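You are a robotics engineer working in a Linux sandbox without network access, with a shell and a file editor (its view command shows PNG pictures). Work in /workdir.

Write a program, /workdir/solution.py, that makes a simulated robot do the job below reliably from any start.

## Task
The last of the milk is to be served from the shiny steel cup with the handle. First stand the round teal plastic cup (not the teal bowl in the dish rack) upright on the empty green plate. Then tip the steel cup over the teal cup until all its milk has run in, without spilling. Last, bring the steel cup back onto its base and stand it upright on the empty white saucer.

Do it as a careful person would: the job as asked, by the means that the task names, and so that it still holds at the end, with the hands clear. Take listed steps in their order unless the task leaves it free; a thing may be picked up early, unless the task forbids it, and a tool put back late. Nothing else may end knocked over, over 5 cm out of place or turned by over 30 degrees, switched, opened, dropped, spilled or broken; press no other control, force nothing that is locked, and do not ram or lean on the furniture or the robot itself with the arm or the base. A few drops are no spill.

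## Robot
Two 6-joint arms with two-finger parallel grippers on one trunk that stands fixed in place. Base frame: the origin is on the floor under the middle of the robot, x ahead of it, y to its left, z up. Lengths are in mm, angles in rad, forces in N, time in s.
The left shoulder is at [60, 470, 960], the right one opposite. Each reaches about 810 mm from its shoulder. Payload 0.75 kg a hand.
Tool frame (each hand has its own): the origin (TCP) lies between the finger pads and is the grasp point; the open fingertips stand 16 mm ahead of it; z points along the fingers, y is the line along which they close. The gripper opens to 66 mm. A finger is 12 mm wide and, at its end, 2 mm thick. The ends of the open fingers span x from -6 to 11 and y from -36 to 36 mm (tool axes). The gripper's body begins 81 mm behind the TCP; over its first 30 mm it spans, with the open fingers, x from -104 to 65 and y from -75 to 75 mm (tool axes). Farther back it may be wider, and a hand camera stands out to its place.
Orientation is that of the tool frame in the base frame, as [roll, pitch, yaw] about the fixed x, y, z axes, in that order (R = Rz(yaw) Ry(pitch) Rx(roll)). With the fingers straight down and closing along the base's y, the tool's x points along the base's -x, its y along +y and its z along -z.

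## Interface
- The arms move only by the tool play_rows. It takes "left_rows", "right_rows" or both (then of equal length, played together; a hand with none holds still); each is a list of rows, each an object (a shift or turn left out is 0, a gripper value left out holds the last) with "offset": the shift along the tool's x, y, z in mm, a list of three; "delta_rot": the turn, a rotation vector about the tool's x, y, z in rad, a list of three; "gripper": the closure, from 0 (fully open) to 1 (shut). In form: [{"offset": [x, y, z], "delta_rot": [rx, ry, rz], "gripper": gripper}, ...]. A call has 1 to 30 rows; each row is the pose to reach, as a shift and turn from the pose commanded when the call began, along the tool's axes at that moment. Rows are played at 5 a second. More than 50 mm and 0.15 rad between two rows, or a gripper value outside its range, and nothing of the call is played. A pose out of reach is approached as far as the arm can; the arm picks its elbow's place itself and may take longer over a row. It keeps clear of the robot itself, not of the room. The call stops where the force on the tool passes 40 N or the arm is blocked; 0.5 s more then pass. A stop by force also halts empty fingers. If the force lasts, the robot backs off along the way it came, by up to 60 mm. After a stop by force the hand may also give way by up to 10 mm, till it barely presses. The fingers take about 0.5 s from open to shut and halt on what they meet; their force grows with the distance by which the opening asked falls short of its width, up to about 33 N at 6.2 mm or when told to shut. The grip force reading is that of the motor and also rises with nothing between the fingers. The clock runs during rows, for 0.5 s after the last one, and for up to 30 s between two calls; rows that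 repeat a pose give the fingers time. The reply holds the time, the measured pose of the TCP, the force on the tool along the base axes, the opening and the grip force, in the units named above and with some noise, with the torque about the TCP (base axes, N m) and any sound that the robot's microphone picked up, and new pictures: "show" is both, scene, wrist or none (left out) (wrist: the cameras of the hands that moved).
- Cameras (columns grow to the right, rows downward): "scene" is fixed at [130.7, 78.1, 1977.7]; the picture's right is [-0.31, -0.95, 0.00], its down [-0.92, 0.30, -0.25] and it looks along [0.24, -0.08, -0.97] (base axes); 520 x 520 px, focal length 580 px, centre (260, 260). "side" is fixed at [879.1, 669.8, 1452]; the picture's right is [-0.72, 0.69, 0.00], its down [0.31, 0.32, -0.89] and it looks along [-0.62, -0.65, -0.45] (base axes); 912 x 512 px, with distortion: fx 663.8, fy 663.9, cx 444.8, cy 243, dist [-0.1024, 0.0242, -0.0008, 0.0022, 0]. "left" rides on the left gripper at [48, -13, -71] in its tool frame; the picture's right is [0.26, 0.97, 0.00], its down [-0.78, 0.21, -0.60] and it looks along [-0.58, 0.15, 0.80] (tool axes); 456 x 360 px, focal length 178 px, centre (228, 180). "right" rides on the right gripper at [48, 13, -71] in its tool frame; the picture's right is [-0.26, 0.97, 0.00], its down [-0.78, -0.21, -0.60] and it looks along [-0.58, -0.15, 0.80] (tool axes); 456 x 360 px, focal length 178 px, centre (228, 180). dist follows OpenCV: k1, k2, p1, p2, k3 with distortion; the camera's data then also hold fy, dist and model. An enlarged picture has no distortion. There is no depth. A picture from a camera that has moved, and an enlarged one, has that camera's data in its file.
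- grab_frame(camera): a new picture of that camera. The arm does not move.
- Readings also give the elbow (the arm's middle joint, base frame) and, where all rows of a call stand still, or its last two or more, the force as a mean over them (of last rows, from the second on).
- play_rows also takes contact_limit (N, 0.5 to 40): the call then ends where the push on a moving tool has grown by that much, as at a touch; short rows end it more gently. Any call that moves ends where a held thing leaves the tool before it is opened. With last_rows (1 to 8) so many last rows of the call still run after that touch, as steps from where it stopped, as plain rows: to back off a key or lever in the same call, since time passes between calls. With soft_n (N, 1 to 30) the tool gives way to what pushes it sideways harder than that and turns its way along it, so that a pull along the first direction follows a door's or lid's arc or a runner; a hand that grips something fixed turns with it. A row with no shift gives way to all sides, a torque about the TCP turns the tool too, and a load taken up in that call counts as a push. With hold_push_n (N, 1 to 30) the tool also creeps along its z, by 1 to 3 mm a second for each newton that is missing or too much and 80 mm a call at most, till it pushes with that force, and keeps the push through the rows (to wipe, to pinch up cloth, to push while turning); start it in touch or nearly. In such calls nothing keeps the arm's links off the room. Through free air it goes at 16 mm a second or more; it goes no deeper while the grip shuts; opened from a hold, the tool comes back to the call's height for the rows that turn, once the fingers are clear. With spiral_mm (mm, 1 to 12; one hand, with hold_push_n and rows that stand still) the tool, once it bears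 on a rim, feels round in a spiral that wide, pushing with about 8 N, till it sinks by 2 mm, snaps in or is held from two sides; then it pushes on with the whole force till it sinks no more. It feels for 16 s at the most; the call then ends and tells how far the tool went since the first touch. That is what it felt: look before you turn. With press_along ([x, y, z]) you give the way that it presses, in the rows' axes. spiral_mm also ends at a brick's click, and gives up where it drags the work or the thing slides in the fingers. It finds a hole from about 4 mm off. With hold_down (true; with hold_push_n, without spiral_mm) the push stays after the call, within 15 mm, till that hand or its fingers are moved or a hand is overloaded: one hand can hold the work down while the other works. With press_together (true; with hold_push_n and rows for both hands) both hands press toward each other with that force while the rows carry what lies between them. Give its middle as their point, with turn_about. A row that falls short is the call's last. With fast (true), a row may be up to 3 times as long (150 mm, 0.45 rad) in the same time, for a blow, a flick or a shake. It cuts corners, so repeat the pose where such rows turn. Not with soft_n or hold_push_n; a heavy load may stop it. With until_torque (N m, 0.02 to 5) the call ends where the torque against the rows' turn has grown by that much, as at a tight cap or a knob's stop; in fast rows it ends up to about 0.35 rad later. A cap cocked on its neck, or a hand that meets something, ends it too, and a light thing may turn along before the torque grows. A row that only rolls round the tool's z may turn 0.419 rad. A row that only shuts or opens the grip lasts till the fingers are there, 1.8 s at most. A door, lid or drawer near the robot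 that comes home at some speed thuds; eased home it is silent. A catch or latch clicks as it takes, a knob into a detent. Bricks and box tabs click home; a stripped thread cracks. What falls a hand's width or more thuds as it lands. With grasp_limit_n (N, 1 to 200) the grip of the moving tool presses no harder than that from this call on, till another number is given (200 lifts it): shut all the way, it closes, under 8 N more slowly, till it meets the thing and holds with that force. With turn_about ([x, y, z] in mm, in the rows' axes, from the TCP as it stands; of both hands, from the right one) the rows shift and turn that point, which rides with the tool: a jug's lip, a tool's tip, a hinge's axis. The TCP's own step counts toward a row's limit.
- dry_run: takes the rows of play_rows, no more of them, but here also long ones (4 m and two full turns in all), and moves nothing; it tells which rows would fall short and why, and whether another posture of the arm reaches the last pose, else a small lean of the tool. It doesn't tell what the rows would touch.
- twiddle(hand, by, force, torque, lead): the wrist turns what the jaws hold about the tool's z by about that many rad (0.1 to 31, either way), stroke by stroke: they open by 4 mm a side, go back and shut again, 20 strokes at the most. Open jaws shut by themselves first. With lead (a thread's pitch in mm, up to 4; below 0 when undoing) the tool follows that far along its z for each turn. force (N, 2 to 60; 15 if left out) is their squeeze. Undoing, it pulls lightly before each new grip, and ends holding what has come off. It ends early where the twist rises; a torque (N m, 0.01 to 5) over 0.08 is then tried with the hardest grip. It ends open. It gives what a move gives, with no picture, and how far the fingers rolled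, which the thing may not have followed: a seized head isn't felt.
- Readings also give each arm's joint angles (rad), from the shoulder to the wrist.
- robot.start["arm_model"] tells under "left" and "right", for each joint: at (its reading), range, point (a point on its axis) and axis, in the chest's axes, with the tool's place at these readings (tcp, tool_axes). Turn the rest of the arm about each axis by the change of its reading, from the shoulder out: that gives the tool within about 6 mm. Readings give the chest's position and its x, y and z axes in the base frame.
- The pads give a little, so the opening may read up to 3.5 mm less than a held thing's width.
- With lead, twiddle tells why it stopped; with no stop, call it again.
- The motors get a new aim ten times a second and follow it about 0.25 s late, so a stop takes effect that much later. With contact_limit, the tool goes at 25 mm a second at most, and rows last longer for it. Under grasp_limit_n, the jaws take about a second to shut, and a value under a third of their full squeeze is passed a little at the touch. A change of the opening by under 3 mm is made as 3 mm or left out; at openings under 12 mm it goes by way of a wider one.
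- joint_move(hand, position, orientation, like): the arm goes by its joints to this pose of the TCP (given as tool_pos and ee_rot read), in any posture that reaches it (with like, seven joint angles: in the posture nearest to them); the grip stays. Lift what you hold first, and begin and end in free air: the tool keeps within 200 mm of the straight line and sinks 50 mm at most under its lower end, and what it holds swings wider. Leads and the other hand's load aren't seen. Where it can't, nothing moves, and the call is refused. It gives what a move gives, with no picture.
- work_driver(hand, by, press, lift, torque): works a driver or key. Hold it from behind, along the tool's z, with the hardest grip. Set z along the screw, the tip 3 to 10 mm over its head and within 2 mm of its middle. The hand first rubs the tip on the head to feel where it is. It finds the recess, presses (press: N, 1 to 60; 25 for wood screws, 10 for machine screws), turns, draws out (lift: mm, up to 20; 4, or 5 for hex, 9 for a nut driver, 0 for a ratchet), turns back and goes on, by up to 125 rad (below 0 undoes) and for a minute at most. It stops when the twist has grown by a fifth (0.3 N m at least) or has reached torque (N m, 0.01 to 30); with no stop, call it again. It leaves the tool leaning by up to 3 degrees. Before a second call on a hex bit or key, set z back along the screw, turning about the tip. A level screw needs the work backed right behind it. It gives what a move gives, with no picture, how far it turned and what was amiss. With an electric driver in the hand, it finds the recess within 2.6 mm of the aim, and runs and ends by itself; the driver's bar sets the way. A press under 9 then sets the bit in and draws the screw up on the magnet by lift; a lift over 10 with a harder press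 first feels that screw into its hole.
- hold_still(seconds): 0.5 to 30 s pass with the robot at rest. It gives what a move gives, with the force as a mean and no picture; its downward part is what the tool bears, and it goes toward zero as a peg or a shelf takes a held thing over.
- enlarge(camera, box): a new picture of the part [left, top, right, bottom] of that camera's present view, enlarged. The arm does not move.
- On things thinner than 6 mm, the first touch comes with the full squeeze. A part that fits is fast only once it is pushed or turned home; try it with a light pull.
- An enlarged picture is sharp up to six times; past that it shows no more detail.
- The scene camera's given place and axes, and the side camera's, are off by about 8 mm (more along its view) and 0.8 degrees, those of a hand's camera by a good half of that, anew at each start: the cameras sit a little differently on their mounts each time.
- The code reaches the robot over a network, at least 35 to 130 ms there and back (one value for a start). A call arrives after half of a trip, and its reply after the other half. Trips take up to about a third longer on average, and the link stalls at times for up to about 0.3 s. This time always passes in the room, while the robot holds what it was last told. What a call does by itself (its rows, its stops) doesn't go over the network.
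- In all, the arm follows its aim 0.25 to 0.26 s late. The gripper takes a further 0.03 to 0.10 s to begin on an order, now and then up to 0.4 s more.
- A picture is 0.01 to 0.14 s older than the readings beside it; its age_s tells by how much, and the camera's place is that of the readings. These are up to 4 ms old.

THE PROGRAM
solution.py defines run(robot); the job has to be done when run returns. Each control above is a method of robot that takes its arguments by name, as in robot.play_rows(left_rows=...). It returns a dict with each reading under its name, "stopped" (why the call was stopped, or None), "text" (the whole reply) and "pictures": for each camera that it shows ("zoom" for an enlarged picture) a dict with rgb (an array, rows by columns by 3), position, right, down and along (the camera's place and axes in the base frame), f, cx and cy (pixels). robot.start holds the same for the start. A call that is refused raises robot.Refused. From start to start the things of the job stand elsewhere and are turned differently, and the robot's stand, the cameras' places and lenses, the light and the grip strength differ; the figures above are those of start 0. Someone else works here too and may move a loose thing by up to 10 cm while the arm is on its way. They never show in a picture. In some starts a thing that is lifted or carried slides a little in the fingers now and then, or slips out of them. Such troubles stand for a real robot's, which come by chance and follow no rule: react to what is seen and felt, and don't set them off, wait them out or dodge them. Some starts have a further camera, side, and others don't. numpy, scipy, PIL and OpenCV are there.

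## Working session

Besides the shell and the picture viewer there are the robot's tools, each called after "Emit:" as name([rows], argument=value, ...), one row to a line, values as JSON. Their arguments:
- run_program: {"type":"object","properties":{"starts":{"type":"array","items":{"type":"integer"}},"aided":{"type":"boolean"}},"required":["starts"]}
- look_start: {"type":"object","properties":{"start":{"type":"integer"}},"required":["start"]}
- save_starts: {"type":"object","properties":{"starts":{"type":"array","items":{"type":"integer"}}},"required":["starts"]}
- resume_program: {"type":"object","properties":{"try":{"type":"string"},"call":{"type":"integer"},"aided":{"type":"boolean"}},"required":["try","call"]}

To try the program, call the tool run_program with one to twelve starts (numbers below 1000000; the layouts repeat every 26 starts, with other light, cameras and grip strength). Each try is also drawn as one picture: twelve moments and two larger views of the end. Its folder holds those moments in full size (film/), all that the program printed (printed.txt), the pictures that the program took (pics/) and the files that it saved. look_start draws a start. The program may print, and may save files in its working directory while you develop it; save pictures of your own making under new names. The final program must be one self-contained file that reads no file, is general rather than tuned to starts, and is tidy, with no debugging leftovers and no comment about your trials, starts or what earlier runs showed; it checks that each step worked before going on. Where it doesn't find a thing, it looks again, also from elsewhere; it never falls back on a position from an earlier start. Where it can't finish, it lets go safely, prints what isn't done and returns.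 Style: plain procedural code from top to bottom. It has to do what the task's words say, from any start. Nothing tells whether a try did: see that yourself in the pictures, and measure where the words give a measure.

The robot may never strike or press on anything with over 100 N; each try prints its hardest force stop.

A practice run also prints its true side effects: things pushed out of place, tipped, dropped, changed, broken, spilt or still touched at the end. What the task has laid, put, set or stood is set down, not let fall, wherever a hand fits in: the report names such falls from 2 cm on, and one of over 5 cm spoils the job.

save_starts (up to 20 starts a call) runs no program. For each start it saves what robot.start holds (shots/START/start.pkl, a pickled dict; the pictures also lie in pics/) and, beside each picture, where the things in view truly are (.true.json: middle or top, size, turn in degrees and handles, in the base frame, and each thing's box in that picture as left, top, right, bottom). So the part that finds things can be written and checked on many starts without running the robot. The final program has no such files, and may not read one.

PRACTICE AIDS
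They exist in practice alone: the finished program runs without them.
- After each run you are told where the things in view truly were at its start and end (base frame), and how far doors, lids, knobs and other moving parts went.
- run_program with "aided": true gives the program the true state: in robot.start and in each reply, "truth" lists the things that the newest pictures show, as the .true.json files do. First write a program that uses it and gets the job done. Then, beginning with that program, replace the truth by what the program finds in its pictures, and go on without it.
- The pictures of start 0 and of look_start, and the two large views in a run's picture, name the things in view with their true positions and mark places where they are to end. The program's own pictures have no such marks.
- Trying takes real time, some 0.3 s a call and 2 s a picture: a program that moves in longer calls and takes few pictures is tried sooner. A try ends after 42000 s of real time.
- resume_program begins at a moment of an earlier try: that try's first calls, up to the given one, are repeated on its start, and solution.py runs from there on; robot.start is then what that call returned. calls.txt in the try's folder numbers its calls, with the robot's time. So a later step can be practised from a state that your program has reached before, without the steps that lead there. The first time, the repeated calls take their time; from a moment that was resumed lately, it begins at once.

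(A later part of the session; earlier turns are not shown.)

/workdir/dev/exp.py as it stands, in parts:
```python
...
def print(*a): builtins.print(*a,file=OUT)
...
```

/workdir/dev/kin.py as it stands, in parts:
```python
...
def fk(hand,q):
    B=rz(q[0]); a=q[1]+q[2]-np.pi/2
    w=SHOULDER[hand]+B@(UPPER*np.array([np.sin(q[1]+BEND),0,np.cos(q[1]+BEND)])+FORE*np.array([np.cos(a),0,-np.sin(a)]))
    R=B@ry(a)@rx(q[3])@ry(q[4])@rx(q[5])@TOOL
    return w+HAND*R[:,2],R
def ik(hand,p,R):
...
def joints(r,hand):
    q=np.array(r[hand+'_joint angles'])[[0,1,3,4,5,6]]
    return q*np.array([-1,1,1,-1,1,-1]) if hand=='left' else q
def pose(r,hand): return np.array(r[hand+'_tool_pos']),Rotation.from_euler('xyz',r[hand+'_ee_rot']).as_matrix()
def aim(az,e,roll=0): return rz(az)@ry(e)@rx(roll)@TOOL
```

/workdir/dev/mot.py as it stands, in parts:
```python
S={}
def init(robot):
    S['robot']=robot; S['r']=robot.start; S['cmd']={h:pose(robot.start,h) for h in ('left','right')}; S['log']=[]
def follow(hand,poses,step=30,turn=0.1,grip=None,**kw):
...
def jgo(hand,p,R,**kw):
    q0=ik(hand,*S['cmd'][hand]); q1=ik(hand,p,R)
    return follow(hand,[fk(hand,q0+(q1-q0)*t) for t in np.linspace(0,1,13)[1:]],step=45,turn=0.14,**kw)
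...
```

View /workdir/view/a.png

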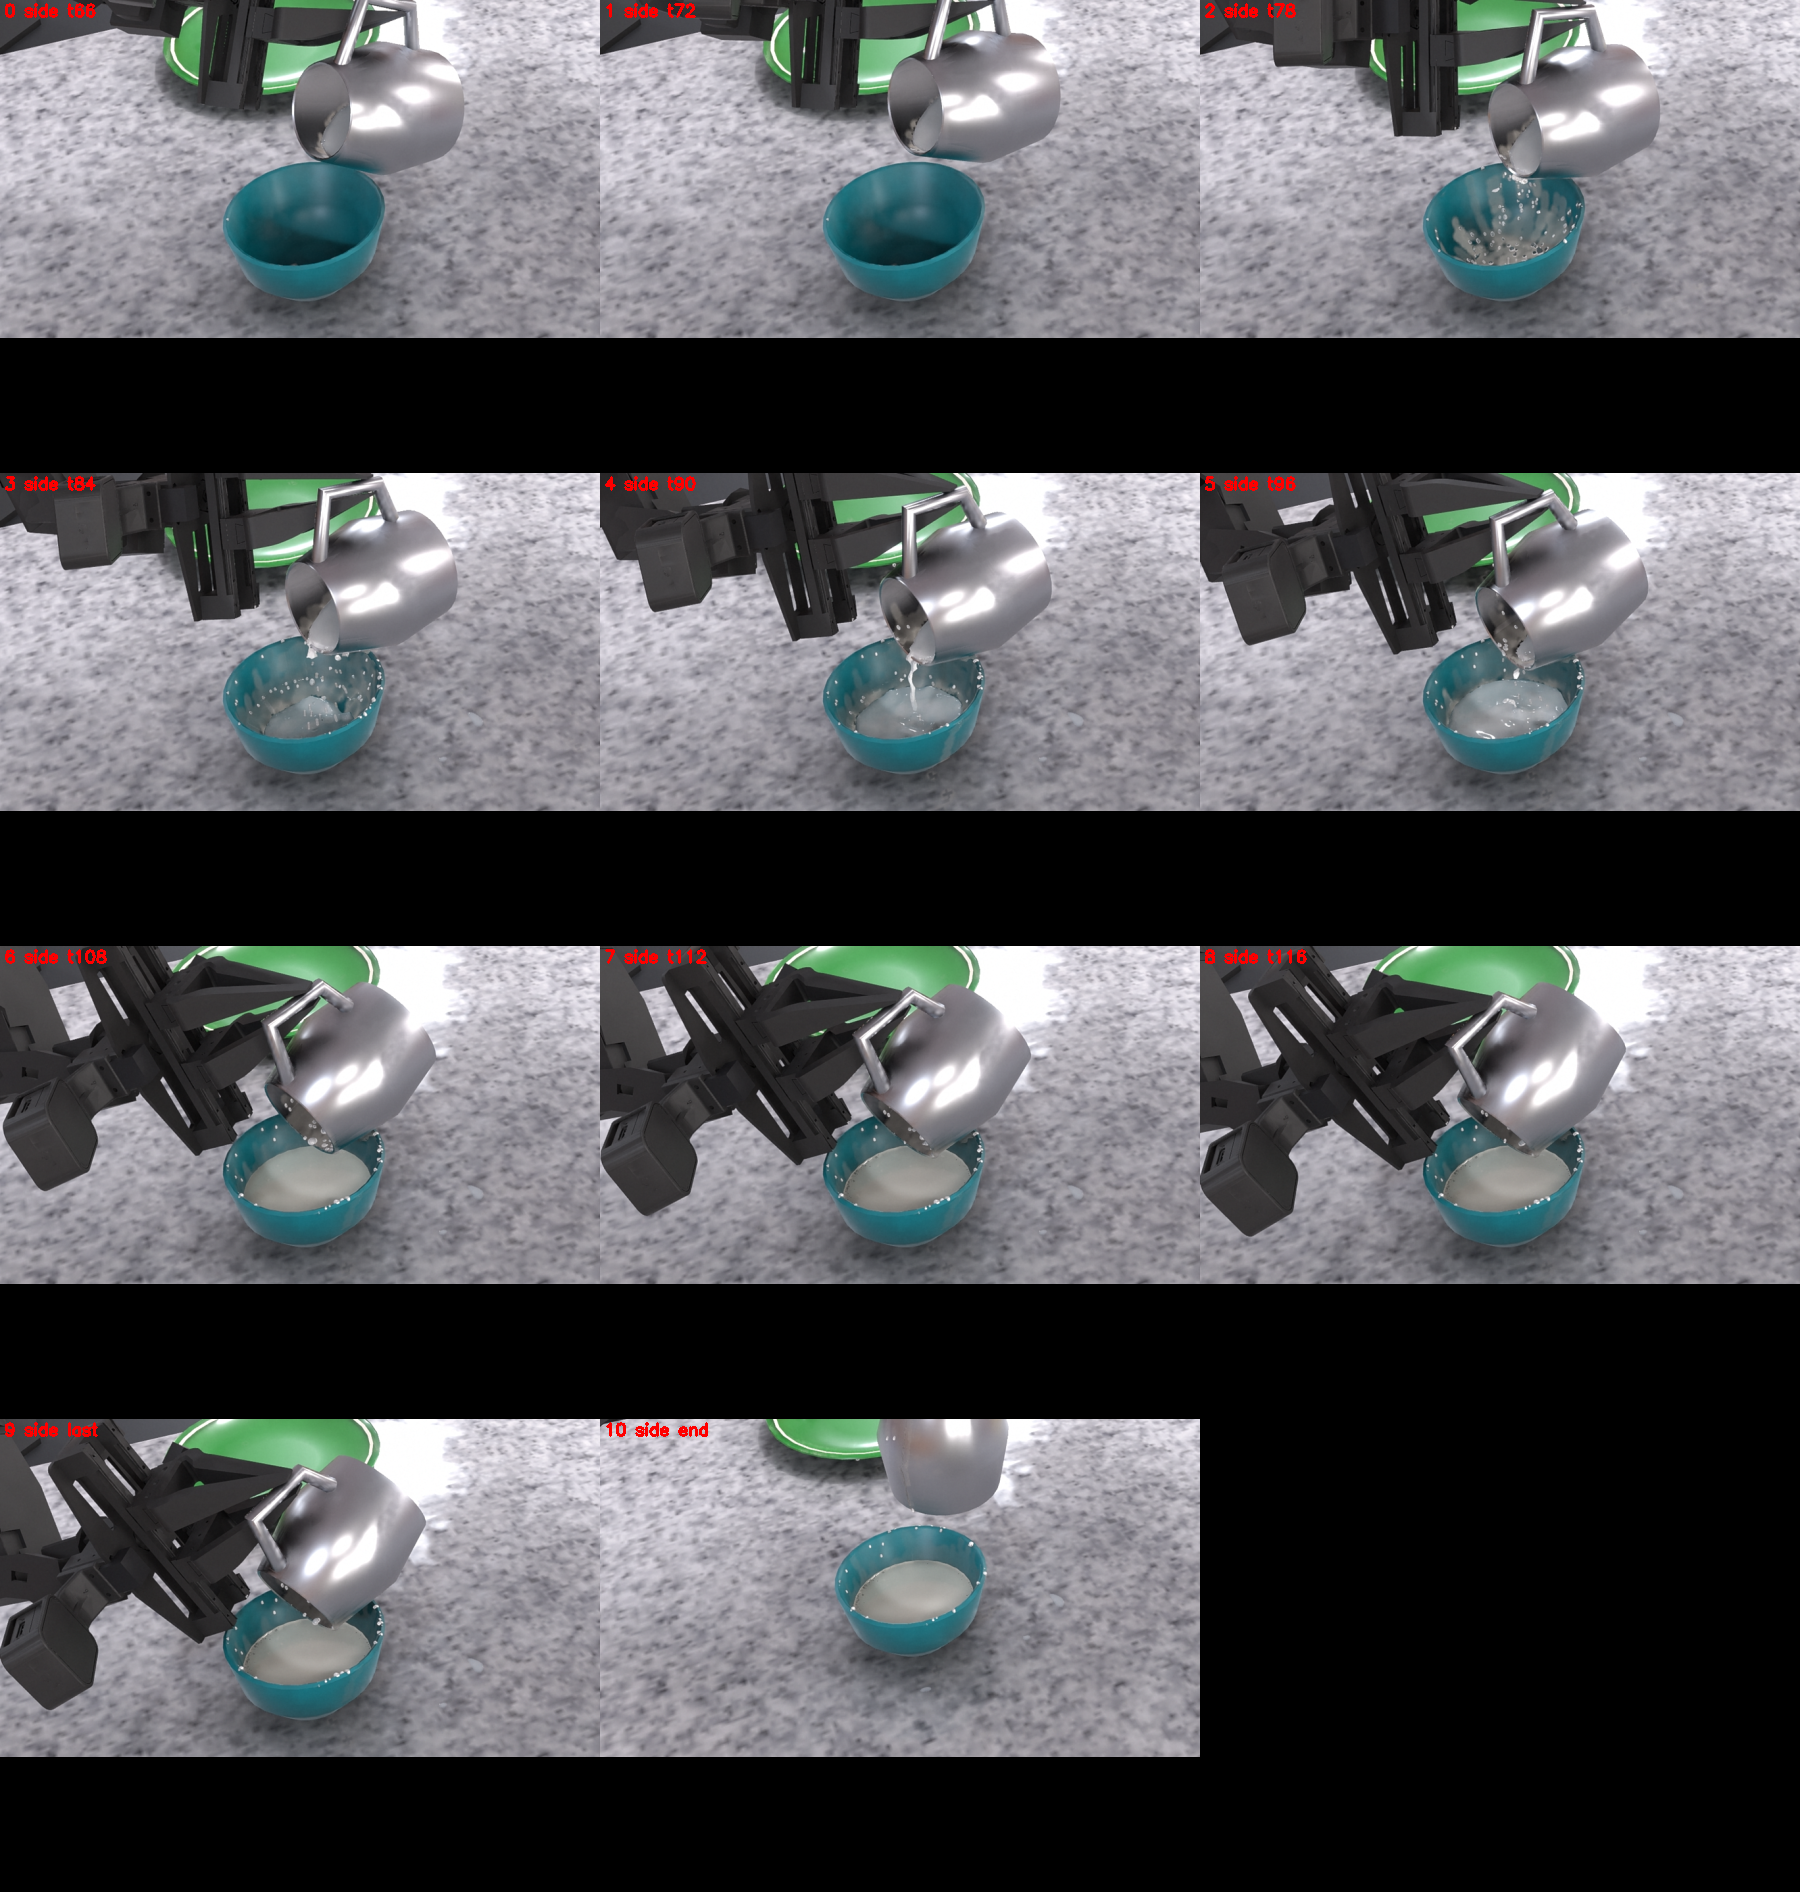

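```bash
cd /workdir; cat > dev/e7.py <<'EOF'
rad=np.radians
def run(robot):
    init(robot); rng=np.random.default_rng(1); D=[]
    for hand,sg in (('right',-1),('left',1)):
        for p,R in (([380,sg*330,1080],aim(-sg*0.4,rad(80))),([560,sg*120,1080],aim(-sg*0.2,rad(50))),([620,sg*30,1130],aim(-sg*0.1,rad(25),-sg*1.0)),([380,sg*300,1130],aim(sg*0.3,rad(10),-sg*1.5))):
            p=np.array(p,float); jgo(hand,p,R); q=ik(hand,p,R); q0=q.copy()
            for k in range(10):
                d=rng.choice([-1,1],6)*rad([2,4,3,3,3,3]); far=np.abs(q+d-q0)>rad([4.1,8.1,6.1,6.1,6.1,6.1]); d[far]*=-1; d[1]=-abs(d[1]) if q[1]>=q0[1]-1e-6 else d[1]
                q=q+d; before=joints(S['r'],hand)
                follow(hand,[fk(hand,q)],step=15 if k%2 else 5); a=joints(S['r'],hand); pm=ik(hand,*pose(S['r'],hand))
                b=joints(robot.hold_still(seconds=2),hand) if k in(3,6) else a
                D.append((hand,q.copy(),d,before,a,b,pm))
        jgo(hand,np.array([300,sg*470,1160.0]),aim(0,rad(90)))
    pickle.dump(D,open('d.pkl','wb'))
EOF
cat dev/kin.py dev/mot.py dev/vis.py dev/exp.py dev/e7.py > solution.py
```

```text
(no output)
```

Emit:
run_program(starts=[0,10,2], aided=true)

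```text
start 0: the program crashed; ended at 54 s after 26 calls; force stops 0; side effects: none; picture: runs/014_start0/film.png
truly, at the start (base frame, mm): plastic cup middle [509.0, -271.0, 925.0], turned 111.0 degrees; bread plate middle [345.0, -33.0, 911.0], turned 155.0 degrees; milk pot middle [567.0, 137.0, 942.0], turned -159.0 degrees; saucer middle [391.0, 285.0, 911.0], turned -105.0 degrees; wiping cloth middle [564.0, 350.0, 901.0], its own corners [[516.0, 451.0, 901.0], [514.0, 253.0, 901.0], [519.0, 250.0, 903.0], [517.0, 449.0, 904.0]], 53% lying open; strawberry middle [625.0, 514.0, 917.0], turned -91.0 degrees; fruit dish middle [640.0, 510.0, 921.0], turned -90.0 degrees; strawberry middle [657.0, 510.0, 920.0], turned -90.0 degrees; pestle middle [620.0, 680.0, 970.0], turned -90.0 degrees; milk jug middle [657.0, 340.0, 960.0], turned 0.0 degrees
truly, at the end (base frame, mm): plastic cup middle [509.0, -271.0, 925.0], turned 111.0 degrees; bread plate middle [345.0, -33.0, 911.0], turned 155.0 degrees; milk pot middle [567.0, 137.0, 942.0], turned -159.0 degrees; saucer middle [391.0, 285.0, 911.0], turned -105.0 degrees; wiping cloth middle [564.0, 350.0, 901.0], its own corners [[516.0, 451.0, 901.0], [514.0, 253.0, 901.0], [519.0, 250.0, 903.0], [517.0, 449.0, 904.0]], 53% lying open; strawberry middle [625.0, 514.0, 917.0], turned -91.0 degrees; fruit dish middle [640.0, 510.0, 921.0], turned -90.0 degrees; strawberry middle [657.0, 510.0, 920.0], turned -90.0 degrees; pestle middle [620.0, 680.0, 970.0], turned -90.0 degrees; milk jug middle [657.0, 340.0, 960.0], turned 0.0 degrees
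Traceback (most recent call last):
  File "solution.py", line 361, in run
    p=np.array(p,float); jgo(hand,p,R); q=ik(hand,p,R); q0=q.copy()
                         ~~~^^^^^^^^^^
  File "solution.py", line 55, in jgo
    return follow(hand,[fk(hand,q0+(q1-q0)*t) for t in np.linspace(0,1,13)[1:]],step=45,turn=0.14,**kw)
                                    ~~^~~
TypeError: unsupported operand type(s) for -: 'NoneType' and 'float'

start 10: the program crashed; ended at 53 s after 26 calls; force stops 0; side effects: none; picture: runs/014_start10/film.png
truly, at the start (base frame, mm): plastic cup middle [618.0, -243.0, 925.0], turned -159.0 degrees; bread plate middle [356.0, -194.0, 911.0], turned -153.0 degrees; milk pot middle [453.0, 32.0, 942.0], turned -30.0 degrees; saucer middle [320.0, 210.0, 911.0], turned 97.0 degrees; pestle middle [620.0, 580.0, 970.0], turned -90.0 degrees; strawberry middle [625.0, 413.0, 917.0], turned -91.0 degrees; fruit dish middle [640.0, 410.0, 921.0], turned -90.0 degrees
truly, at the end (base frame, mm): plastic cup middle [618.0, -243.0, 925.0], turned -159.0 degrees; bread plate middle [356.0, -194.0, 911.0], turned -153.0 degrees; milk pot middle [453.0, 32.0, 942.0], turned -30.0 degrees; saucer middle [320.0, 210.0, 911.0], turned 97.0 degrees; milk jug middle [657.0, 240.0, 960.0], turned 0.0 degrees; wiping cloth middle [564.0, 250.0, 901.0], its own corners [[516.0, 351.0, 901.0], [514.0, 152.0, 901.0], [519.0, 150.0, 903.0], [517.0, 349.0, 904.0]], 53% lying open; pestle middle [620.0, 580.0, 970.0], turned -90.0 degrees; strawberry middle [625.0, 413.0, 917.0], turned -91.0 degrees; fruit dish middle [640.0, 410.0, 921.0], turned -90.0 degrees
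Traceback (most recent call last):
  File "solution.py", line 361, in run
    p=np.array(p,float); jgo(hand,p,R); q=ik(hand,p,R); q0=q.copy()
                         ~~~^^^^^^^^^^
  File "solution.py", line 55, in jgo
    return follow(hand,[fk(hand,q0+(q1-q0)*t) for t in np.linspace(0,1,13)[1:]],step=45,turn=0.14,**kw)
                                    ~~^~~
TypeError: unsupported operand type(s) for -: 'NoneType' and 'float'

start 2: the program crashed; ended at 56 s after 26 calls; force stops 0; side effects: none; picture: runs/014_start2/film.png
truly, at the start (base frame, mm): plastic cup middle [613.0, -105.0, 925.0], turned 4.0 degrees; bread plate middle [434.0, -158.0, 911.0], turned 86.0 degrees; milk pot middle [582.0, 72.0, 942.0], turned 153.0 degrees; saucer middle [335.0, 157.0, 911.0], turned -21.0 degrees; wiping cloth middle [564.0, 350.0, 901.0], its own corners [[516.0, 451.0, 901.0], [514.0, 253.0, 901.0], [519.0, 250.0, 903.0], [517.0, 449.0, 904.0]], 53% lying open; strawberry middle [625.0, 514.0, 917.0], turned -91.0 degrees; fruit dish middle [640.0, 510.0, 921.0], turned -90.0 degrees; strawberry middle [657.0, 510.0, 920.0], turned -90.0 degrees; pestle middle [620.0, 680.0, 970.0], turned -90.0 degrees; milk jug middle [657.0, 340.0, 960.0], turned 0.0 degrees
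truly, at the end (base frame, mm): plastic cup middle [613.0, -105.0, 925.0], turned 4.0 degrees; bread plate middle [434.0, -158.0, 911.0], turned 86.0 degrees; milk pot middle [582.0, 72.0, 942.0], turned 153.0 degrees; saucer middle [335.0, 157.0, 911.0], turned -21.0 degrees; wiping cloth middle [564.0, 350.0, 901.0], its own corners [[516.0, 451.0, 901.0], [514.0, 253.0, 901.0], [519.0, 250.0, 903.0], [517.0, 449.0, 904.0]], 53% lying open; strawberry middle [625.0, 514.0, 917.0], turned -91.0 degrees; fruit dish middle [640.0, 510.0, 921.0], turned -90.0 degrees; strawberry middle [657.0, 510.0, 920.0], turned -90.0 degrees; pestle middle [620.0, 680.0, 970.0], turned -90.0 degrees; milk jug middle [657.0, 340.0, 960.0], turned 0.0 degrees
Traceback (most recent call last):
  File "solution.py", line 361, in run
    p=np.array(p,float); jgo(hand,p,R); q=ik(hand,p,R); q0=q.copy()
                         ~~~^^^^^^^^^^
  File "solution.py", line 55, in jgo
    return follow(hand,[fk(hand,q0+(q1-q0)*t) for t in np.linspace(0,1,13)[1:]],step=45,turn=0.14,**kw)
                                    ~~^~~
TypeError: unsupported operand type(s) for -: 'NoneType' and 'float'
```

```bash
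cd /workdir; sed -i 's/(\[620,sg\*30,1130\],aim(-sg\*0.1,rad(25),-sg\*1.0))/([580,sg*60,1110],aim(-sg*0.2,rad(25),-sg*1.0))/' dev/e7.py; python3 - <<'EOF'
exec(open('/workdir/dev/kin.py').read()); rad=np.radians
for hand,sg in (('right',-1),('left',1)):
    for p,R in (([380,sg*330,1080],aim(-sg*0.4,rad(80))),([560,sg*120,1080],aim(-sg*0.2,rad(50))),([580,sg*60,1110],aim(-sg*0.2,rad(25),-sg*1.0)),([380,sg*300,1130],aim(sg*0.3,rad(10),-sg*1.5))):
        print(ik(hand,np.array(p,float),R).round(2))
EOF
cat dev/kin.py dev/mot.py dev/vis.py dev/exp.py dev/e7.py > solution.py
```

```text
[ 0.41 -0.15  1.68 -0.    1.43  0.01]
[ 0.71  0.51  0.93 -0.36  1.1   0.58]
[ 0.83  0.55  0.99 -0.88  0.77  2.01]
[ 1.05 -0.26  2.17 -1.48  1.3  -2.9 ]
[-0.41 -0.15  1.68  0.    1.43 -0.01]
[-0.71  0.51  0.93  0.36  1.1  -0.58]
[-0.83  0.55  0.99  0.88  0.77 -2.01]
[-1.05 -0.26  2.17  1.48  1.3   2.9 ]
```

```bash
cd /workdir; sed -i 's/aim(sg\*0.3,rad(10),-sg\*1.5)/aim(sg*0.3,rad(10),sg*1.0)/' dev/e7.py; cat dev/kin.py dev/mot.py dev/vis.py dev/exp.py dev/e7.py > solution.py
```

```text
(no output)
```

Emit:
run_program(starts=[0,10], aided=true)

```text
start 0: the program ran to its end; ended at 228 s after 106 calls; force stops 0; side effects: none; picture: runs/015_start0/film.png
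truly, at the start (base frame, mm): plastic cup middle [509.0, -271.0, 925.0], turned 111.0 degrees; bread plate middle [345.0, -33.0, 911.0], turned 155.0 degrees; milk pot middle [567.0, 137.0, 942.0], turned -159.0 degrees; saucer middle [391.0, 285.0, 911.0], turned -105.0 degrees; wiping cloth middle [564.0, 350.0, 901.0], its own corners [[516.0, 451.0, 901.0], [514.0, 253.0, 901.0], [519.0, 250.0, 903.0], [517.0, 449.0, 904.0]], 53% lying open; strawberry middle [625.0, 514.0, 917.0], turned -91.0 degrees; fruit dish middle [640.0, 510.0, 921.0], turned -90.0 degrees; strawberry middle [657.0, 510.0, 920.0], turned -90.0 degrees; pestle middle [620.0, 680.0, 970.0], turned -90.0 degrees; milk jug middle [657.0, 340.0, 960.0], turned 0.0 degrees
truly, at the end (base frame, mm): plastic cup middle [509.0, -271.0, 925.0], turned 111.0 degrees; bread plate middle [345.0, -33.0, 911.0], turned 155.0 degrees; milk pot middle [567.0, 137.0, 942.0], turned -159.0 degrees; saucer middle [391.0, 285.0, 911.0], turned -105.0 degrees; wiping cloth middle [564.0, 350.0, 901.0], its own corners [[516.0, 451.0, 901.0], [514.0, 253.0, 901.0], [519.0, 250.0, 903.0], [517.0, 449.0, 904.0]], 53% lying open; strawberry middle [625.0, 514.0, 917.0], turned -91.0 degrees; fruit dish middle [640.0, 510.0, 921.0], turned -90.0 degrees; strawberry middle [657.0, 510.0, 920.0], turned -90.0 degrees; pestle middle [620.0, 680.0, 970.0], turned -90.0 degrees; milk jug middle [657.0, 340.0, 960.0], turned 0.0 degrees
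truly, parts that move: blender dial turns from 0 (shut) to 120 (open) degrees: 0 at the start, 0 to 0 on the way, 0 at the end

start 10: the program ran to its end; ended at 225 s after 106 calls; force stops 0; side effects: none; picture: runs/015_start10/film.png
truly, at the start (base frame, mm): plastic cup middle [618.0, -243.0, 925.0], turned -159.0 degrees; bread plate middle [356.0, -194.0, 911.0], turned -153.0 degrees; milk pot middle [453.0, 32.0, 942.0], turned -30.0 degrees; saucer middle [320.0, 210.0, 911.0], turned 97.0 degrees; pestle middle [620.0, 580.0, 970.0], turned -90.0 degrees; strawberry middle [625.0, 413.0, 917.0], turned -91.0 degrees; fruit dish middle [640.0, 410.0, 921.0], turned -90.0 degrees
truly, at the end (base frame, mm): plastic cup middle [618.0, -243.0, 925.0], turned -159.0 degrees; bread plate middle [356.0, -194.0, 911.0], turned -153.0 degrees; milk pot middle [453.0, 32.0, 942.0], turned -30.0 degrees; saucer middle [320.0, 210.0, 911.0], turned 97.0 degrees; pestle middle [620.0, 580.0, 970.0], turned -90.0 degrees; strawberry middle [625.0, 413.0, 917.0], turned -91.0 degrees; fruit dish middle [640.0, 410.0, 921.0], turned -90.0 degrees; wiping cloth middle [564.0, 250.0, 901.0], its own corners [[516.0, 351.0, 901.0], [514.0, 152.0, 901.0], [519.0, 150.0, 903.0], [517.0, 349.0, 904.0]], 53% lying open; strawberry middle [657.0, 410.0, 920.0], turned -90.0 degrees; dried chilli middle [560.0, 730.0, 906.0], turned -90.0 degrees
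truly, parts that move: blender dial turns from 0 (shut) to 120 (open) degrees: 0 at the start, 0 to 0 on the way, 0 at the end
```

```bash
cd /workdir; python3 - <<'EOF'
import pickle,numpy as np
np.set_printoptions(precision=2,suppress=True,linewidth=200)
for s in (0,10):
    D=pickle.load(open(f'runs/015_start{s}/d.pkl','rb'))
    for g in range(0,80,10):
        G=D[g:g+10]; lag=np.degrees([x[1]-x[6] for x in G]); sg=np.sign([x[2] for x in G])
        up=np.array([lag[sg[:,j]>0,j].mean() for j in range(6)]); dn=np.array([lag[sg[:,j]<0,j].mean() for j in range(6)])
        sd=np.array([np.r_[lag[sg[:,j]>0,j]-up[j],lag[sg[:,j]<0,j]-dn[j]].std() for j in range(6)])
        creep=np.degrees([np.abs(x[5]-x[4]) for x in G]).max(0)
        print(s,G[0][0][0],'c',(up+dn)/2,'b',(up-dn)/2,'sd',sd,'creep',creep, 'ikdiff',np.degrees(np.mean([x[6]-x[4] for x in G],0)))
    print(open(f'runs/015_start{s}/out.txt').read()[:500])
EOF
```

```text
0 r c [-0.1  -0.44  0.01  0.28 -0.14 -0.05] b [0.17 0.8  0.51 0.12 0.3  0.34] sd [0.11 0.11 0.21 0.09 0.14 0.14] creep [0.11 0.11 0.06 0.11 0.11 0.06] ikdiff [ 0.02 -0.12  0.07 -0.01 -0.01  0.05]
0 r c [-0.12 -1.23  0.04  0.26 -0.3   0.1 ] b [0.17 1.23 0.3  0.09 0.26 0.32] sd [0.1  0.17 0.31 0.16 0.19 0.15] creep [0.   0.11 0.29 0.06 0.06 0.  ] ikdiff [-0.01 -0.14  0.15 -0.03 -0.07  0.04]
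0 r c [-0.2  -1.21 -0.17  0.22 -0.26 -0.06] b [0.17 1.17 0.48 0.25 0.23 0.35] sd [0.12 0.29 0.44 0.26 0.31 0.23] creep [0.   0.17 0.11 0.06 0.   0.  ] ikdiff [ 0.01 -0.11  0.11 -0.07  0.05  0.11]
0 r c [-0.16 -0.31 -0.24  0.07 -0.21  0.11] b [0.08 0.7  0.53 0.22 0.28 0.24] sd [0.13 0.16 0.12 0.16 0.18 0.2 ] creep [0.   0.11 0.11 0.11 0.   0.06] ikdiff [ 0.02 -0.12  0.12 -0.   -0.01  0.06]
0 l c [ 0.25 -0.4  -0.13 -0.37 -0.01  0.16] b [0.12 0.94 0.4  0.19 0.28 0.22] sd [0.08 0.19 0.27 0.08 0.21 0.17] creep [0.11 0.23 0.11 0.06 0.29 0.34] ikdiff [-0.   -0.11  0.07 -0.02 -0.03 -0.03]
0 l c [ 0.09 -1.46  0.63 -0.25 -0.5  -0.19] b [0.14 1.27 0.28 0.09 0.1  0.2 ] sd [0.07 0.11 0.22 0.21 0.28 0.18] creep [0.   0.06 0.11 0.52 0.29 0.29] ikdiff [-0.01 -0.14  0.14  0.01 -0.05 -0.05]
0 l c [ 0.1  -1.39  0.19 -0.   -0.26 -0.17] b [0.15 1.33 0.48 0.06 0.22 0.36] sd [0.06 0.24 0.42 0.22 0.24 0.19] creep [0.11 0.06 0.17 0.06 0.11 0.  ] ikdiff [-0.01 -0.14  0.18  0.09  0.   -0.15]
0 l c [ 0.06 -0.45 -0.15 -0.15 -0.18 -0.04] b [0.25 0.75 0.51 0.24 0.28 0.23] sd [0.14 0.2  0.24 0.2  0.19 0.2 ] creep [0.11 0.11 0.23 0.11 0.11 0.  ] ikdiff [-0.06 -0.09  0.12  0.02  0.02 -0.09]

10 r c [ 0.78 -0.11 -0.31 -0.98  0.03  0.73] b [0.13 0.79 0.43 0.24 0.14 0.24] sd [0.14 0.08 0.17 0.14 0.13 0.22] creep [0.   0.29 0.4  0.06 0.   0.29] ikdiff [-0.02 -0.11  0.07 -0.01 -0.02  0.05]
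10 r c [ 0.21 -0.5  -0.48 -0.59  0.15  0.08] b [0.12 1.1  0.62 0.14 0.3  0.18] sd [0.09 0.17 0.25 0.17 0.18 0.21] creep [0.   0.23 0.34 0.23 0.23 0.23] ikdiff [ 0.04 -0.15  0.16 -0.11 -0.08  0.13]
10 r c [ 0.1  -0.56 -0.36 -0.46  0.14 -0.12] b [0.09 1.11 0.35 0.21 0.11 0.22] sd [0.06 0.14 0.23 0.29 0.1  0.3 ] creep [0.   0.11 0.06 0.06 0.11 0.  ] ikdiff [ 0.02 -0.16  0.2  -0.09 -0.04  0.14]
10 r c [ 0.05  0.18 -0.15 -0.48  0.17 -0.01] b [0.11 0.62 0.52 0.28 0.2  0.18] sd [0.14 0.09 0.12 0.12 0.17 0.17] creep [0.11 0.11 0.11 0.11 0.11 0.  ] ikdiff [ 0.08 -0.12  0.11 -0.01 -0.03  0.04]
10 l c [ 0.13 -0.41 -0.03 -0.26 -0.1   0.13] b [0.15 0.79 0.36 0.25 0.09 0.2 ] sd [0.13 0.09 0.22 0.11 0.16 0.17] creep [0.11 0.11 0.23 0.11 0.06 0.  ] ikdiff [-0.01 -0.1   0.06  0.   -0.02 -0.03]
10 l c [ 0.1  -1.34  0.3  -0.18 -0.4  -0.17] b [0.17 1.04 0.42 0.15 0.31 0.17] sd [0.05 0.1  0.2  0.11 0.21 0.13] creep [0.11 0.23 0.11 0.11 0.29 0.29] ikdiff [-0.02 -0.15  0.18  0.04 -0.07 -0.1 ]
10 l c [ 0.1  -1.38  0.14 -0.09 -0.36 -0.06] b [0.2  1.05 0.38 0.14 0.39 0.17] sd [0.06 0.13 0.28 0.2  0.19 0.21] creep [0.17 0.11 0.29 0.23 0.57 0.17] ikdiff [-0.01 -0.13  0.14  0.06  0.   -0.11]
10 l c [ 0.19 -0.44 -0.02 -0.03 -0.33 -0.18] b [0.2  0.77 0.51 0.14 0.25 0.1 ] sd [0.15 0.14 0.11 0.14 0.22 0.21] creep [0.11 0.11 0.17 0.11 0.11 0.  ] ikdiff [-0.07 -0.1   0.1   0.02 -0.01 -0.02]
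```

```bash
cd /workdir; python3 - <<'EOF'
import json,numpy as np
for i in range(26):
    d={}
    for c in ('scene','side','left','right'):
        for th in json.load(open(f'shots/{i}/pics/000_{c}.true.json'))['things']: d.setdefault(th['name'],th)
    p=d['milk pot']; a=np.radians(p['yaw']+180); c=np.array(p['centre'][:2])-18*np.array([np.cos(a),np.sin(a)])
    j=d.get('milk jug'); cl=d.get('wiping cloth')
    print(i,c.round(), j and j['centre'], j and round(np.linalg.norm(c-j['centre'][:2])), 'cloth edge',cl and round(cl['centre'][1]-100-c[1]), [(n,t['centre'][:2]) for n,t in d.items() if t['centre'][1]<-100 and t['centre'][0]<1100 and n not in('plastic cup','bread plate','milk pot')][:3])
print(d['milk jug'])
g=np.mgrid[-42:42:1.0,-42:42:1.0,2:85:1.0].reshape(3,-1).T; g=g[np.hypot(g[:,0],g[:,1])<np.interp(g[:,2],[0,39,85],[35.3,40.3,28.3])]
print([(t,int((((g[:,2]-85)*np.cos(np.radians(t))-(g[:,0]-28.3)*np.sin(np.radians(t)))<0).sum()/1000)) for t in range(40,111,5)])
EOF
```

```text
0 [550. 131.] [657.0, 340.0, 960.0] 235 cloth edge 119 []
1 [566.  72.] [657.0, 340.0, 960.0] 283 cloth edge 178 []
2 [566.  80.] [657.0, 340.0, 960.0] 275 cloth edge 170 []
3 [ 615. -173.] None None cloth edge None [('balm tin', [445.0, -184.0])]
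4 [585. -29.] None None cloth edge 179 []
5 [651. 115.] None None cloth edge 185 []
6 [519. 174.] None None cloth edge None []
7 [ 589. -163.] None None cloth edge None []
8 [ 613. -132.] None None cloth edge None []
9 [ 615. -203.] None None cloth edge None []
10 [469.  23.] None None cloth edge None []
11 [625.  29.] None None cloth edge 221 []
12 [496. 109.] None None cloth edge 91 []
13 [658. 184.] None None cloth edge None []
14 [539.  66.] None None cloth edge None []
15 [551. 118.] None None cloth edge None []
16 [ 606. -136.] None None cloth edge None []
17 [610. -15.] None None cloth edge 165 []
18 [621. 142.] None None cloth edge None []
19 [570.  44.] None None cloth edge None []
20 [546.  45.] None None cloth edge None []
21 [545. -63.] None None cloth edge None []
22 [586. 109.] [657.0, 340.0, 960.0] 242 cloth edge 141 []
23 [605.  43.] None None cloth edge 157 []
24 [568. 184.] None None cloth edge 116 []
25 [531.  45.] None None cloth edge None []Traceback (most recent call last):
  File "<stdin>", line 9, in <module>
KeyError: 'milk jug'
```

```bash
cd /workdir; python3 - <<'EOF'
import numpy as np
g=np.mgrid[-42:42:1.0,-42:42:1.0,2:85:1.0].reshape(3,-1).T; g=g[np.hypot(g[:,0],g[:,1])<np.interp(g[:,2],[0,39,85],[35.3,40.3,28.3])]
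print([(t,int((((g[:,2]-85)*np.cos(np.radians(t))-(g[:,0]-28.3)*np.sin(np.radians(t)))<0).sum()/1000)) for t in range(40,111,5)])
EOF
cat > dev/p1.py <<'EOF'
"""Serves the last of the milk.

The teal cup is carried by its rim to the green plate. The steel cup (the "pot") is turned by its rim till its
handle is at hand, taken with one finger through the handle, emptied slowly and stood on the saucer.
Things are found by fitting their outlines to pictures, and the free hand's camera guides the working hand.
Poses are 4 x 4 matrices in mm and rad. A grasp is the tool's pose in the axes of the thing that it holds.
"""
import cv2
import numpy as np
from scipy.spatial.transform import Rotation

X, Y, UP = np.eye(3)
OTHER = {"left": "right", "right": "left"}
SIDE = {"left": 1, "right": -1}

# The arms: waist, shoulder, elbow, forearm roll, wrist pitch, wrist roll. The wrist is never let come straight.
SHOULDER = {"left": np.array([60.0, 470.0, 960.0]), "right": np.array([60.0, -470.0, 960.0])}
UPPER_ARM, FOREARM, HAND, CRANK = 305.94, 300.0, 200.0, 0.1974
LOWEST = np.array([-2.0, -1.1, 0.55, -2.85, 0.27, -2.9])
HIGHEST = np.array([2.0, 1.15, 2.55, 2.85, 2.05, 2.9])
# Balls (x, y, z, radius; tool axes) that enclose the gripper behind its fingers, and one finger's corners.
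GRIPPER = np.array([[0, y, -98, 26] for y in (-52, -26, 0, 26, 52)]
                   + [[-82, 0, -112, 32], [-45, 0, -118, 22], [48, 13, -80, 17], [48, -13, -80, 17],
                      [0, 0, -140, 36], [0, 0, -172, 34], [0, 0, -200, 40]], float)
FINGER = np.array([[8, 0, 16], [-3, 0, 16], [8, 2, 16], [-3, 2, 16], [19, 6, -43], [19, 25, -43],
                   [-28, 25, -56], [-28, 7, -56], [26, 7, -56], [26, 27, -56]], float)

# The things. outline: (radius, height) of the wall; rings: (radius, height, sign of the edge); paint: the mix of
# red, green and blue in which the thing stands out; sign: 0 where it may be lighter or darker than what is round it.
COUNTER = 900.0
WELL = 12.0
WORK_AREA = np.array([[270.0, -500.0], [780.0, 450.0]])
SHAPES = {
    "cup": {"outline": [(23.5, 0), (43.5, 24), (48.8, 51)], "rings": [(46.0, 51, 1)], "oval": 1.026,
            "paint": (-0.7, 0, 0), "sign": 1, "sure": 0.4},
    "plate": {"outline": [(60, 9), (90, 21), (89.5, 23)], "rings": [], "oval": 1.0,
              "paint": (-0.5, 1, -0.5), "sign": 1, "sure": 0.4},
    "saucer": {"outline": [(45, 9), (70, 21), (69.5, 23)], "rings": [(65.2, 22.5, -1), (63.0, 22, 1)], "oval": 1.0,
               "paint": (0.5, 0.5, 0), "sign": 1, "sure": 0.3},
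    "pot": {"outline": [(37, 0), (42, 39), (30, 85)], "rings": [(30, 85, 1), (28.3, 85, -1)], "oval": 1.0,
            "paint": (0.33, 0.34, 0.33), "sign": 0, "sure": 0.3},
}
HANDLE = np.array([[31, 0, 79], [74.5, 0, 72.5], [70, 0, 35], [39, 0, 23]], float)
HANDLE_RADIUS = 4.2
NAMES = {"cup": "teal cup", "plate": "green plate", "saucer": "white saucer", "pot": "steel cup"}

state = {}
world = {}


class Trouble(Exception):
    """A step did not work out."""


# ---------------------------------------------------------------- poses

def unit(v):
    return v / np.linalg.norm(v)


def shift(v):
    T = np.eye(4)
    T[:3, 3] = v
    return T


def turn(v):
    T = np.eye(4)
    T[:3, :3] = cv2.Rodrigues(np.asarray(v, float))[0]
    return T


def turn_about(point, v):
    return shift(point) @ turn(v) @ shift(-point)


def frame(origin, z, y):
    T = shift(origin)
    z = unit(z)
    y = unit(y - z * (y @ z))
    T[:3, :3] = np.column_stack([np.cross(y, z), y, z])
    return T


def inv(T):
    return np.linalg.inv(T)


def at(T, points):
    return points @ T[:3, :3].T + T[:3, 3]


def rotation(T):
    return Rotation.from_matrix(T[:3, :3]).as_rotvec()


def bearing(v):
    return np.arctan2(v[1], v[0])


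def compass(angle):
    return np.array([np.cos(angle), np.sin(angle), 0.0])


def lean(T):
    """The turn that tips the vertical onto the pose's z."""
    axis = np.cross(UP, T[:3, 2])
    return axis * np.arccos(np.clip(T[2, 2], -1, 1)) / max(np.linalg.norm(axis), 1e-9)


def yaw(T):
    return bearing((turn(-lean(T)) @ T)[:3, 0])


def upright(origin, angle=0.0):
    return shift(origin) @ turn(angle * UP)


def raised(T, height):
    return shift(height * UP) @ T


def apart(A, B):
    """The distance between two things' feet, along the counter."""
    return np.linalg.norm(A[:2, 3] - B[:2, 3])


def steps(A, B, length, angle):
    """How many steps of that length and angle lead from one pose to the other."""
    far = np.linalg.norm(B[:3, 3] - A[:3, 3]) / length
    return max(1, int(np.ceil(max(far, np.linalg.norm(rotation(inv(A) @ B)) / angle))))


def between(A, B, length, angle):
    n, spin = steps(A, B, length, angle), rotation(inv(A) @ B)
    return [shift((B[:3, 3] - A[:3, 3]) * k / n) @ A @ turn(spin * k / n) for k in range(1, n + 1)]


def pointing(heading, pitch):
    """The tool's axes with the fingers along that heading, pitched down, and the hand's camera under them."""
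    return turn(heading * UP) @ turn((pitch + np.pi / 2) * Y)


# ---------------------------------------------------------------- the arms' geometry

def forward(hand, q):
    slope = q[1] + q[2] - np.pi / 2
    elbow = UPPER_ARM * np.array([np.sin(q[1] + CRANK), 0, np.cos(q[1] + CRANK)])
    wrist = upright(SHOULDER[hand], q[0]) @ shift(elbow) @ turn(slope * Y) @ shift(FOREARM * X)
    return wrist @ turn(q[3] * X) @ turn(q[4] * Y) @ turn(q[5] * X) @ shift(HAND * X) @ turn(np.pi / 2 * Y)


def inverse(hand, tool):
    wrist = tool[:3, 3] - HAND * tool[:3, 2] - SHOULDER[hand]
    d = np.clip(np.linalg.norm(wrist), 50, UPPER_ARM + FOREARM - 0.01)
    waist, rise = bearing(wrist), np.arctan2(wrist[2], np.hypot(wrist[0], wrist[1]))
    shoulder = np.pi / 2 - rise - CRANK - np.arccos((UPPER_ARM ** 2 + d * d - FOREARM ** 2) / (2 * UPPER_ARM * d))
    slope = np.arccos((FOREARM ** 2 + d * d - UPPER_ARM ** 2) / (2 * FOREARM * d)) - rise
    M = turn(-slope * Y) @ turn(-waist * UP) @ tool @ turn(-np.pi / 2 * Y)
    return np.array([waist, shoulder, slope + np.pi / 2 - shoulder, np.arctan2(M[1, 0], -M[2, 0]),
                     np.arccos(np.clip(M[0, 0], -1, 1)), np.arctan2(M[0, 1], M[0, 2])])


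def slack(q):
    return np.minimum(q - LOWEST, HIGHEST - q)


def balls(hand, tool, opening=24.0):
    """Middles and radii of balls that enclose the fingers, the gripper and the forearm."""
    q = inverse(hand, tool)
    fingers = [[0, s * (opening / 2 + r / 2), z, r] for s in (-1, 1) for z, r in ((8, 9), (-15, 14), (-45, 24))]
    near = np.vstack([fingers, GRIPPER])
    wrist = tool[:3, 3] - HAND * tool[:3, 2]
    elbow = SHOULDER[hand] + UPPER_ARM * (np.sin(q[1] + CRANK) * compass(q[0]) + np.cos(q[1] + CRANK) * UP)
    arm = wrist + np.linspace(0.2, 1, 5)[:, None] * (elbow - wrist)
    return np.vstack([at(tool, near[:, :3]), arm]), np.r_[near[:, 3], np.full(5, 36.0)]


def circle(radius, height, oval=1.0, n=72):
    a = np.arange(n) * 2 * np.pi / n
    return np.stack([radius * oval * np.cos(a), radius / oval * np.sin(a), np.full(n, float(height))], 1)


def skin(kind, n=72):
    return np.vstack([circle(r, z, SHAPES[kind]["oval"], n) for r, z in SHAPES[kind]["outline"]])


def room(points, radii, skip=()):
    """How far balls stay from the things on the counter, whose places are known only roughly."""
    posts = [(T[:3, 3], SHAPES[kind]["outline"][1][0] + 12, T[2, 3] + SHAPES[kind]["outline"][-1][1])
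             for kind, T in world.items() if kind not in skip]
    if "pot" in world and "handle" not in skip:
        posts += [(at(world["pot"], r * X), 9, world["pot"][2, 3] + 83) for r in (40, 55, 70)]
    least = np.inf
    for middle, radius, top in posts:
        out, over = np.linalg.norm(points[:, :2] - middle[:2], axis=1) - radius, points[:, 2] - top
        gap = np.hypot(np.maximum(out, 0), np.maximum(over, 0)) + np.minimum(np.maximum(out, over), 0)
        least = min(least, np.min(gap - radii))
    return least


def clearance(hand, tool, skip=(), opening=24.0):
    """How far the arm stays from the counter, the things on it and the other arm."""
    points, radii = balls(hand, tool, opening)
    others, other_radii = balls(OTHER[hand], tool_pose(OTHER[hand]), 66.0)
    arms = np.min(np.linalg.norm(points[:, None] - others, axis=2) - radii[:, None] - other_radii) - 25
    return min(room(points, radii, skip), np.min(points[:, 2] - radii) - COUNTER, arms)


def cost(hand, tools, skip=(), opening=24.0):
    """How awkward these poses are: 0 with room to spare at every joint and all round, infinite where one can't be."""
    qs = np.array([inverse(hand, tool) for tool in tools])
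    if slack(qs).min() < 0 or np.abs(np.diff(qs, axis=0)).max(initial=0) > 2.0:
        return np.inf
    free = min(clearance(hand, tool, skip, opening) for tool in tools)
    if free < 5:
        return np.inf
    return np.sum(np.maximum(1 - slack(qs).min(0) / 0.25, 0) ** 2) + max(1 - free / 25, 0) ** 2


def cheapest(options, limit=np.inf):
    """Of (cost, choice) pairs, the one with the least cost; (infinity, None) if none stays under the limit."""
    return min((o for o in options if o[0] < limit), key=lambda o: o[0], default=(np.inf, None))


# ---------------------------------------------------------------- moving

def tool_pose(hand):
    reading = state["reading"]
    T = shift(reading[hand + "_tool_pos"])
    T[:3, :3] = Rotation.from_euler("xyz", reading[hand + "_ee_rot"]).as_matrix()
    return T


def opening_of(hand):
    return state["reading"][hand + "_opening"]


def play(hand, rows, **options):
    reply = state["reading"] = state["robot"].play_rows(**{hand + "_rows": rows}, **options)
    if reply["stopped"]:
        raise Trouble(f"the {hand} arm was stopped: {reply['stopped']}")


def order_for(hand, q):
    """What to ask for so that the joints come to q: each trails by its friction, the shoulder more when reaching."""
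    reach = np.linalg.norm(forward(hand, q)[:2, 3] - SHOULDER[hand][:2])
    trail = np.radians([0.12, 0.2 + 0.0013 * reach, 0.36, 0.15, 0.18, 0.18])
    return forward(hand, q + trail * (state["drift"][hand] - [0, 1, 0, 0, 0, 0]))


def follow(hand, path):
    """Moves through a list of joint angles, five a second; each call starts anew from where the arm has got to."""
    path = list(path)
    while path:
        q = inverse(hand, tool_pose(hand))
        first = last = order_for(hand, q)
        rows = []
        while path and len(rows) < 25:
            state["drift"][hand] = np.clip(state["drift"][hand] + (path[0] - q) / 0.002, -1, 1)
            q = path.pop(0)
            for last in between(last, order_for(hand, q), 45, 0.14):
                move = inv(first) @ last
                rows.append({"offset": move[:3, 3].tolist(), "delta_rot": rotation(move).tolist()})
        play(hand, rows[:30])


def trace(hand, tools):
    path = np.array([inverse(hand, tool) for tool in [tool_pose(hand)] + tools])
    if slack(path[1:]).min() < min(-0.12, slack(path[0]).min() - 0.03) or np.abs(np.diff(path, axis=0)).max() > 1.0:
        raise Trouble(f"the {hand} arm does not reach")
    follow(hand, path[1:])


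def line(hand, tool, length=15.0, angle=0.08):
    trace(hand, between(tool_pose(hand), tool, length, angle))


def settle(hand, tool, within=2.5):
    for _ in range(4):
        if steps(tool_pose(hand), tool, within, 0.02) == 1:
            return
        line(hand, tool, 5.0)


def travel(hand, tool):
    """Takes the empty hand through free air by its joints, over the top if the direct way is not clear."""
    start, goal = inverse(hand, tool_pose(hand)), inverse(hand, tool)
    ends = min(clearance(hand, T, opening=66.0) for T in (tool_pose(hand), tool))
    options = []
    for lift in (0.0, 0.12, 0.25, 0.4):
        up = np.array([0, -lift, 0, 0, 0, 0])
        path = [start]
        for q in (start + up, goal + up, goal):
            n = int(np.ceil(np.max(np.abs(q - path[-1]) / [0.06, 0.06, 0.07, 0.14, 0.12, 0.14])))
            path += list(np.linspace(path[-1], q, n + 1)[1:])
        free = min(clearance(hand, forward(hand, q), opening=66.0) for q in path)
        options.append((lift + max(min(40, ends - 3) - free, 0), path[1:]))
    follow(hand, cheapest(options)[1])


def park(hand):
    """Takes the hand aside, out of the scene camera's way."""
    tool = shift([300, SIDE[hand] * 470, 1160]) @ pointing(0, 1.2)
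    if steps(tool_pose(hand), tool, 60, 0.5) > 1:
        travel(hand, tool)


def open_to(hand, opening, **options):
    play(hand, [{"gripper": 1 - opening / 66}] * 2, **options)

EOF
```

```text
[(40, 255), (45, 234), (50, 210), (55, 182), (60, 153), (65, 126), (70, 100), (75, 77), (80, 55), (85, 37), (90, 20), (95, 8), (100, 2), (105, 0), (110, 0)]
```

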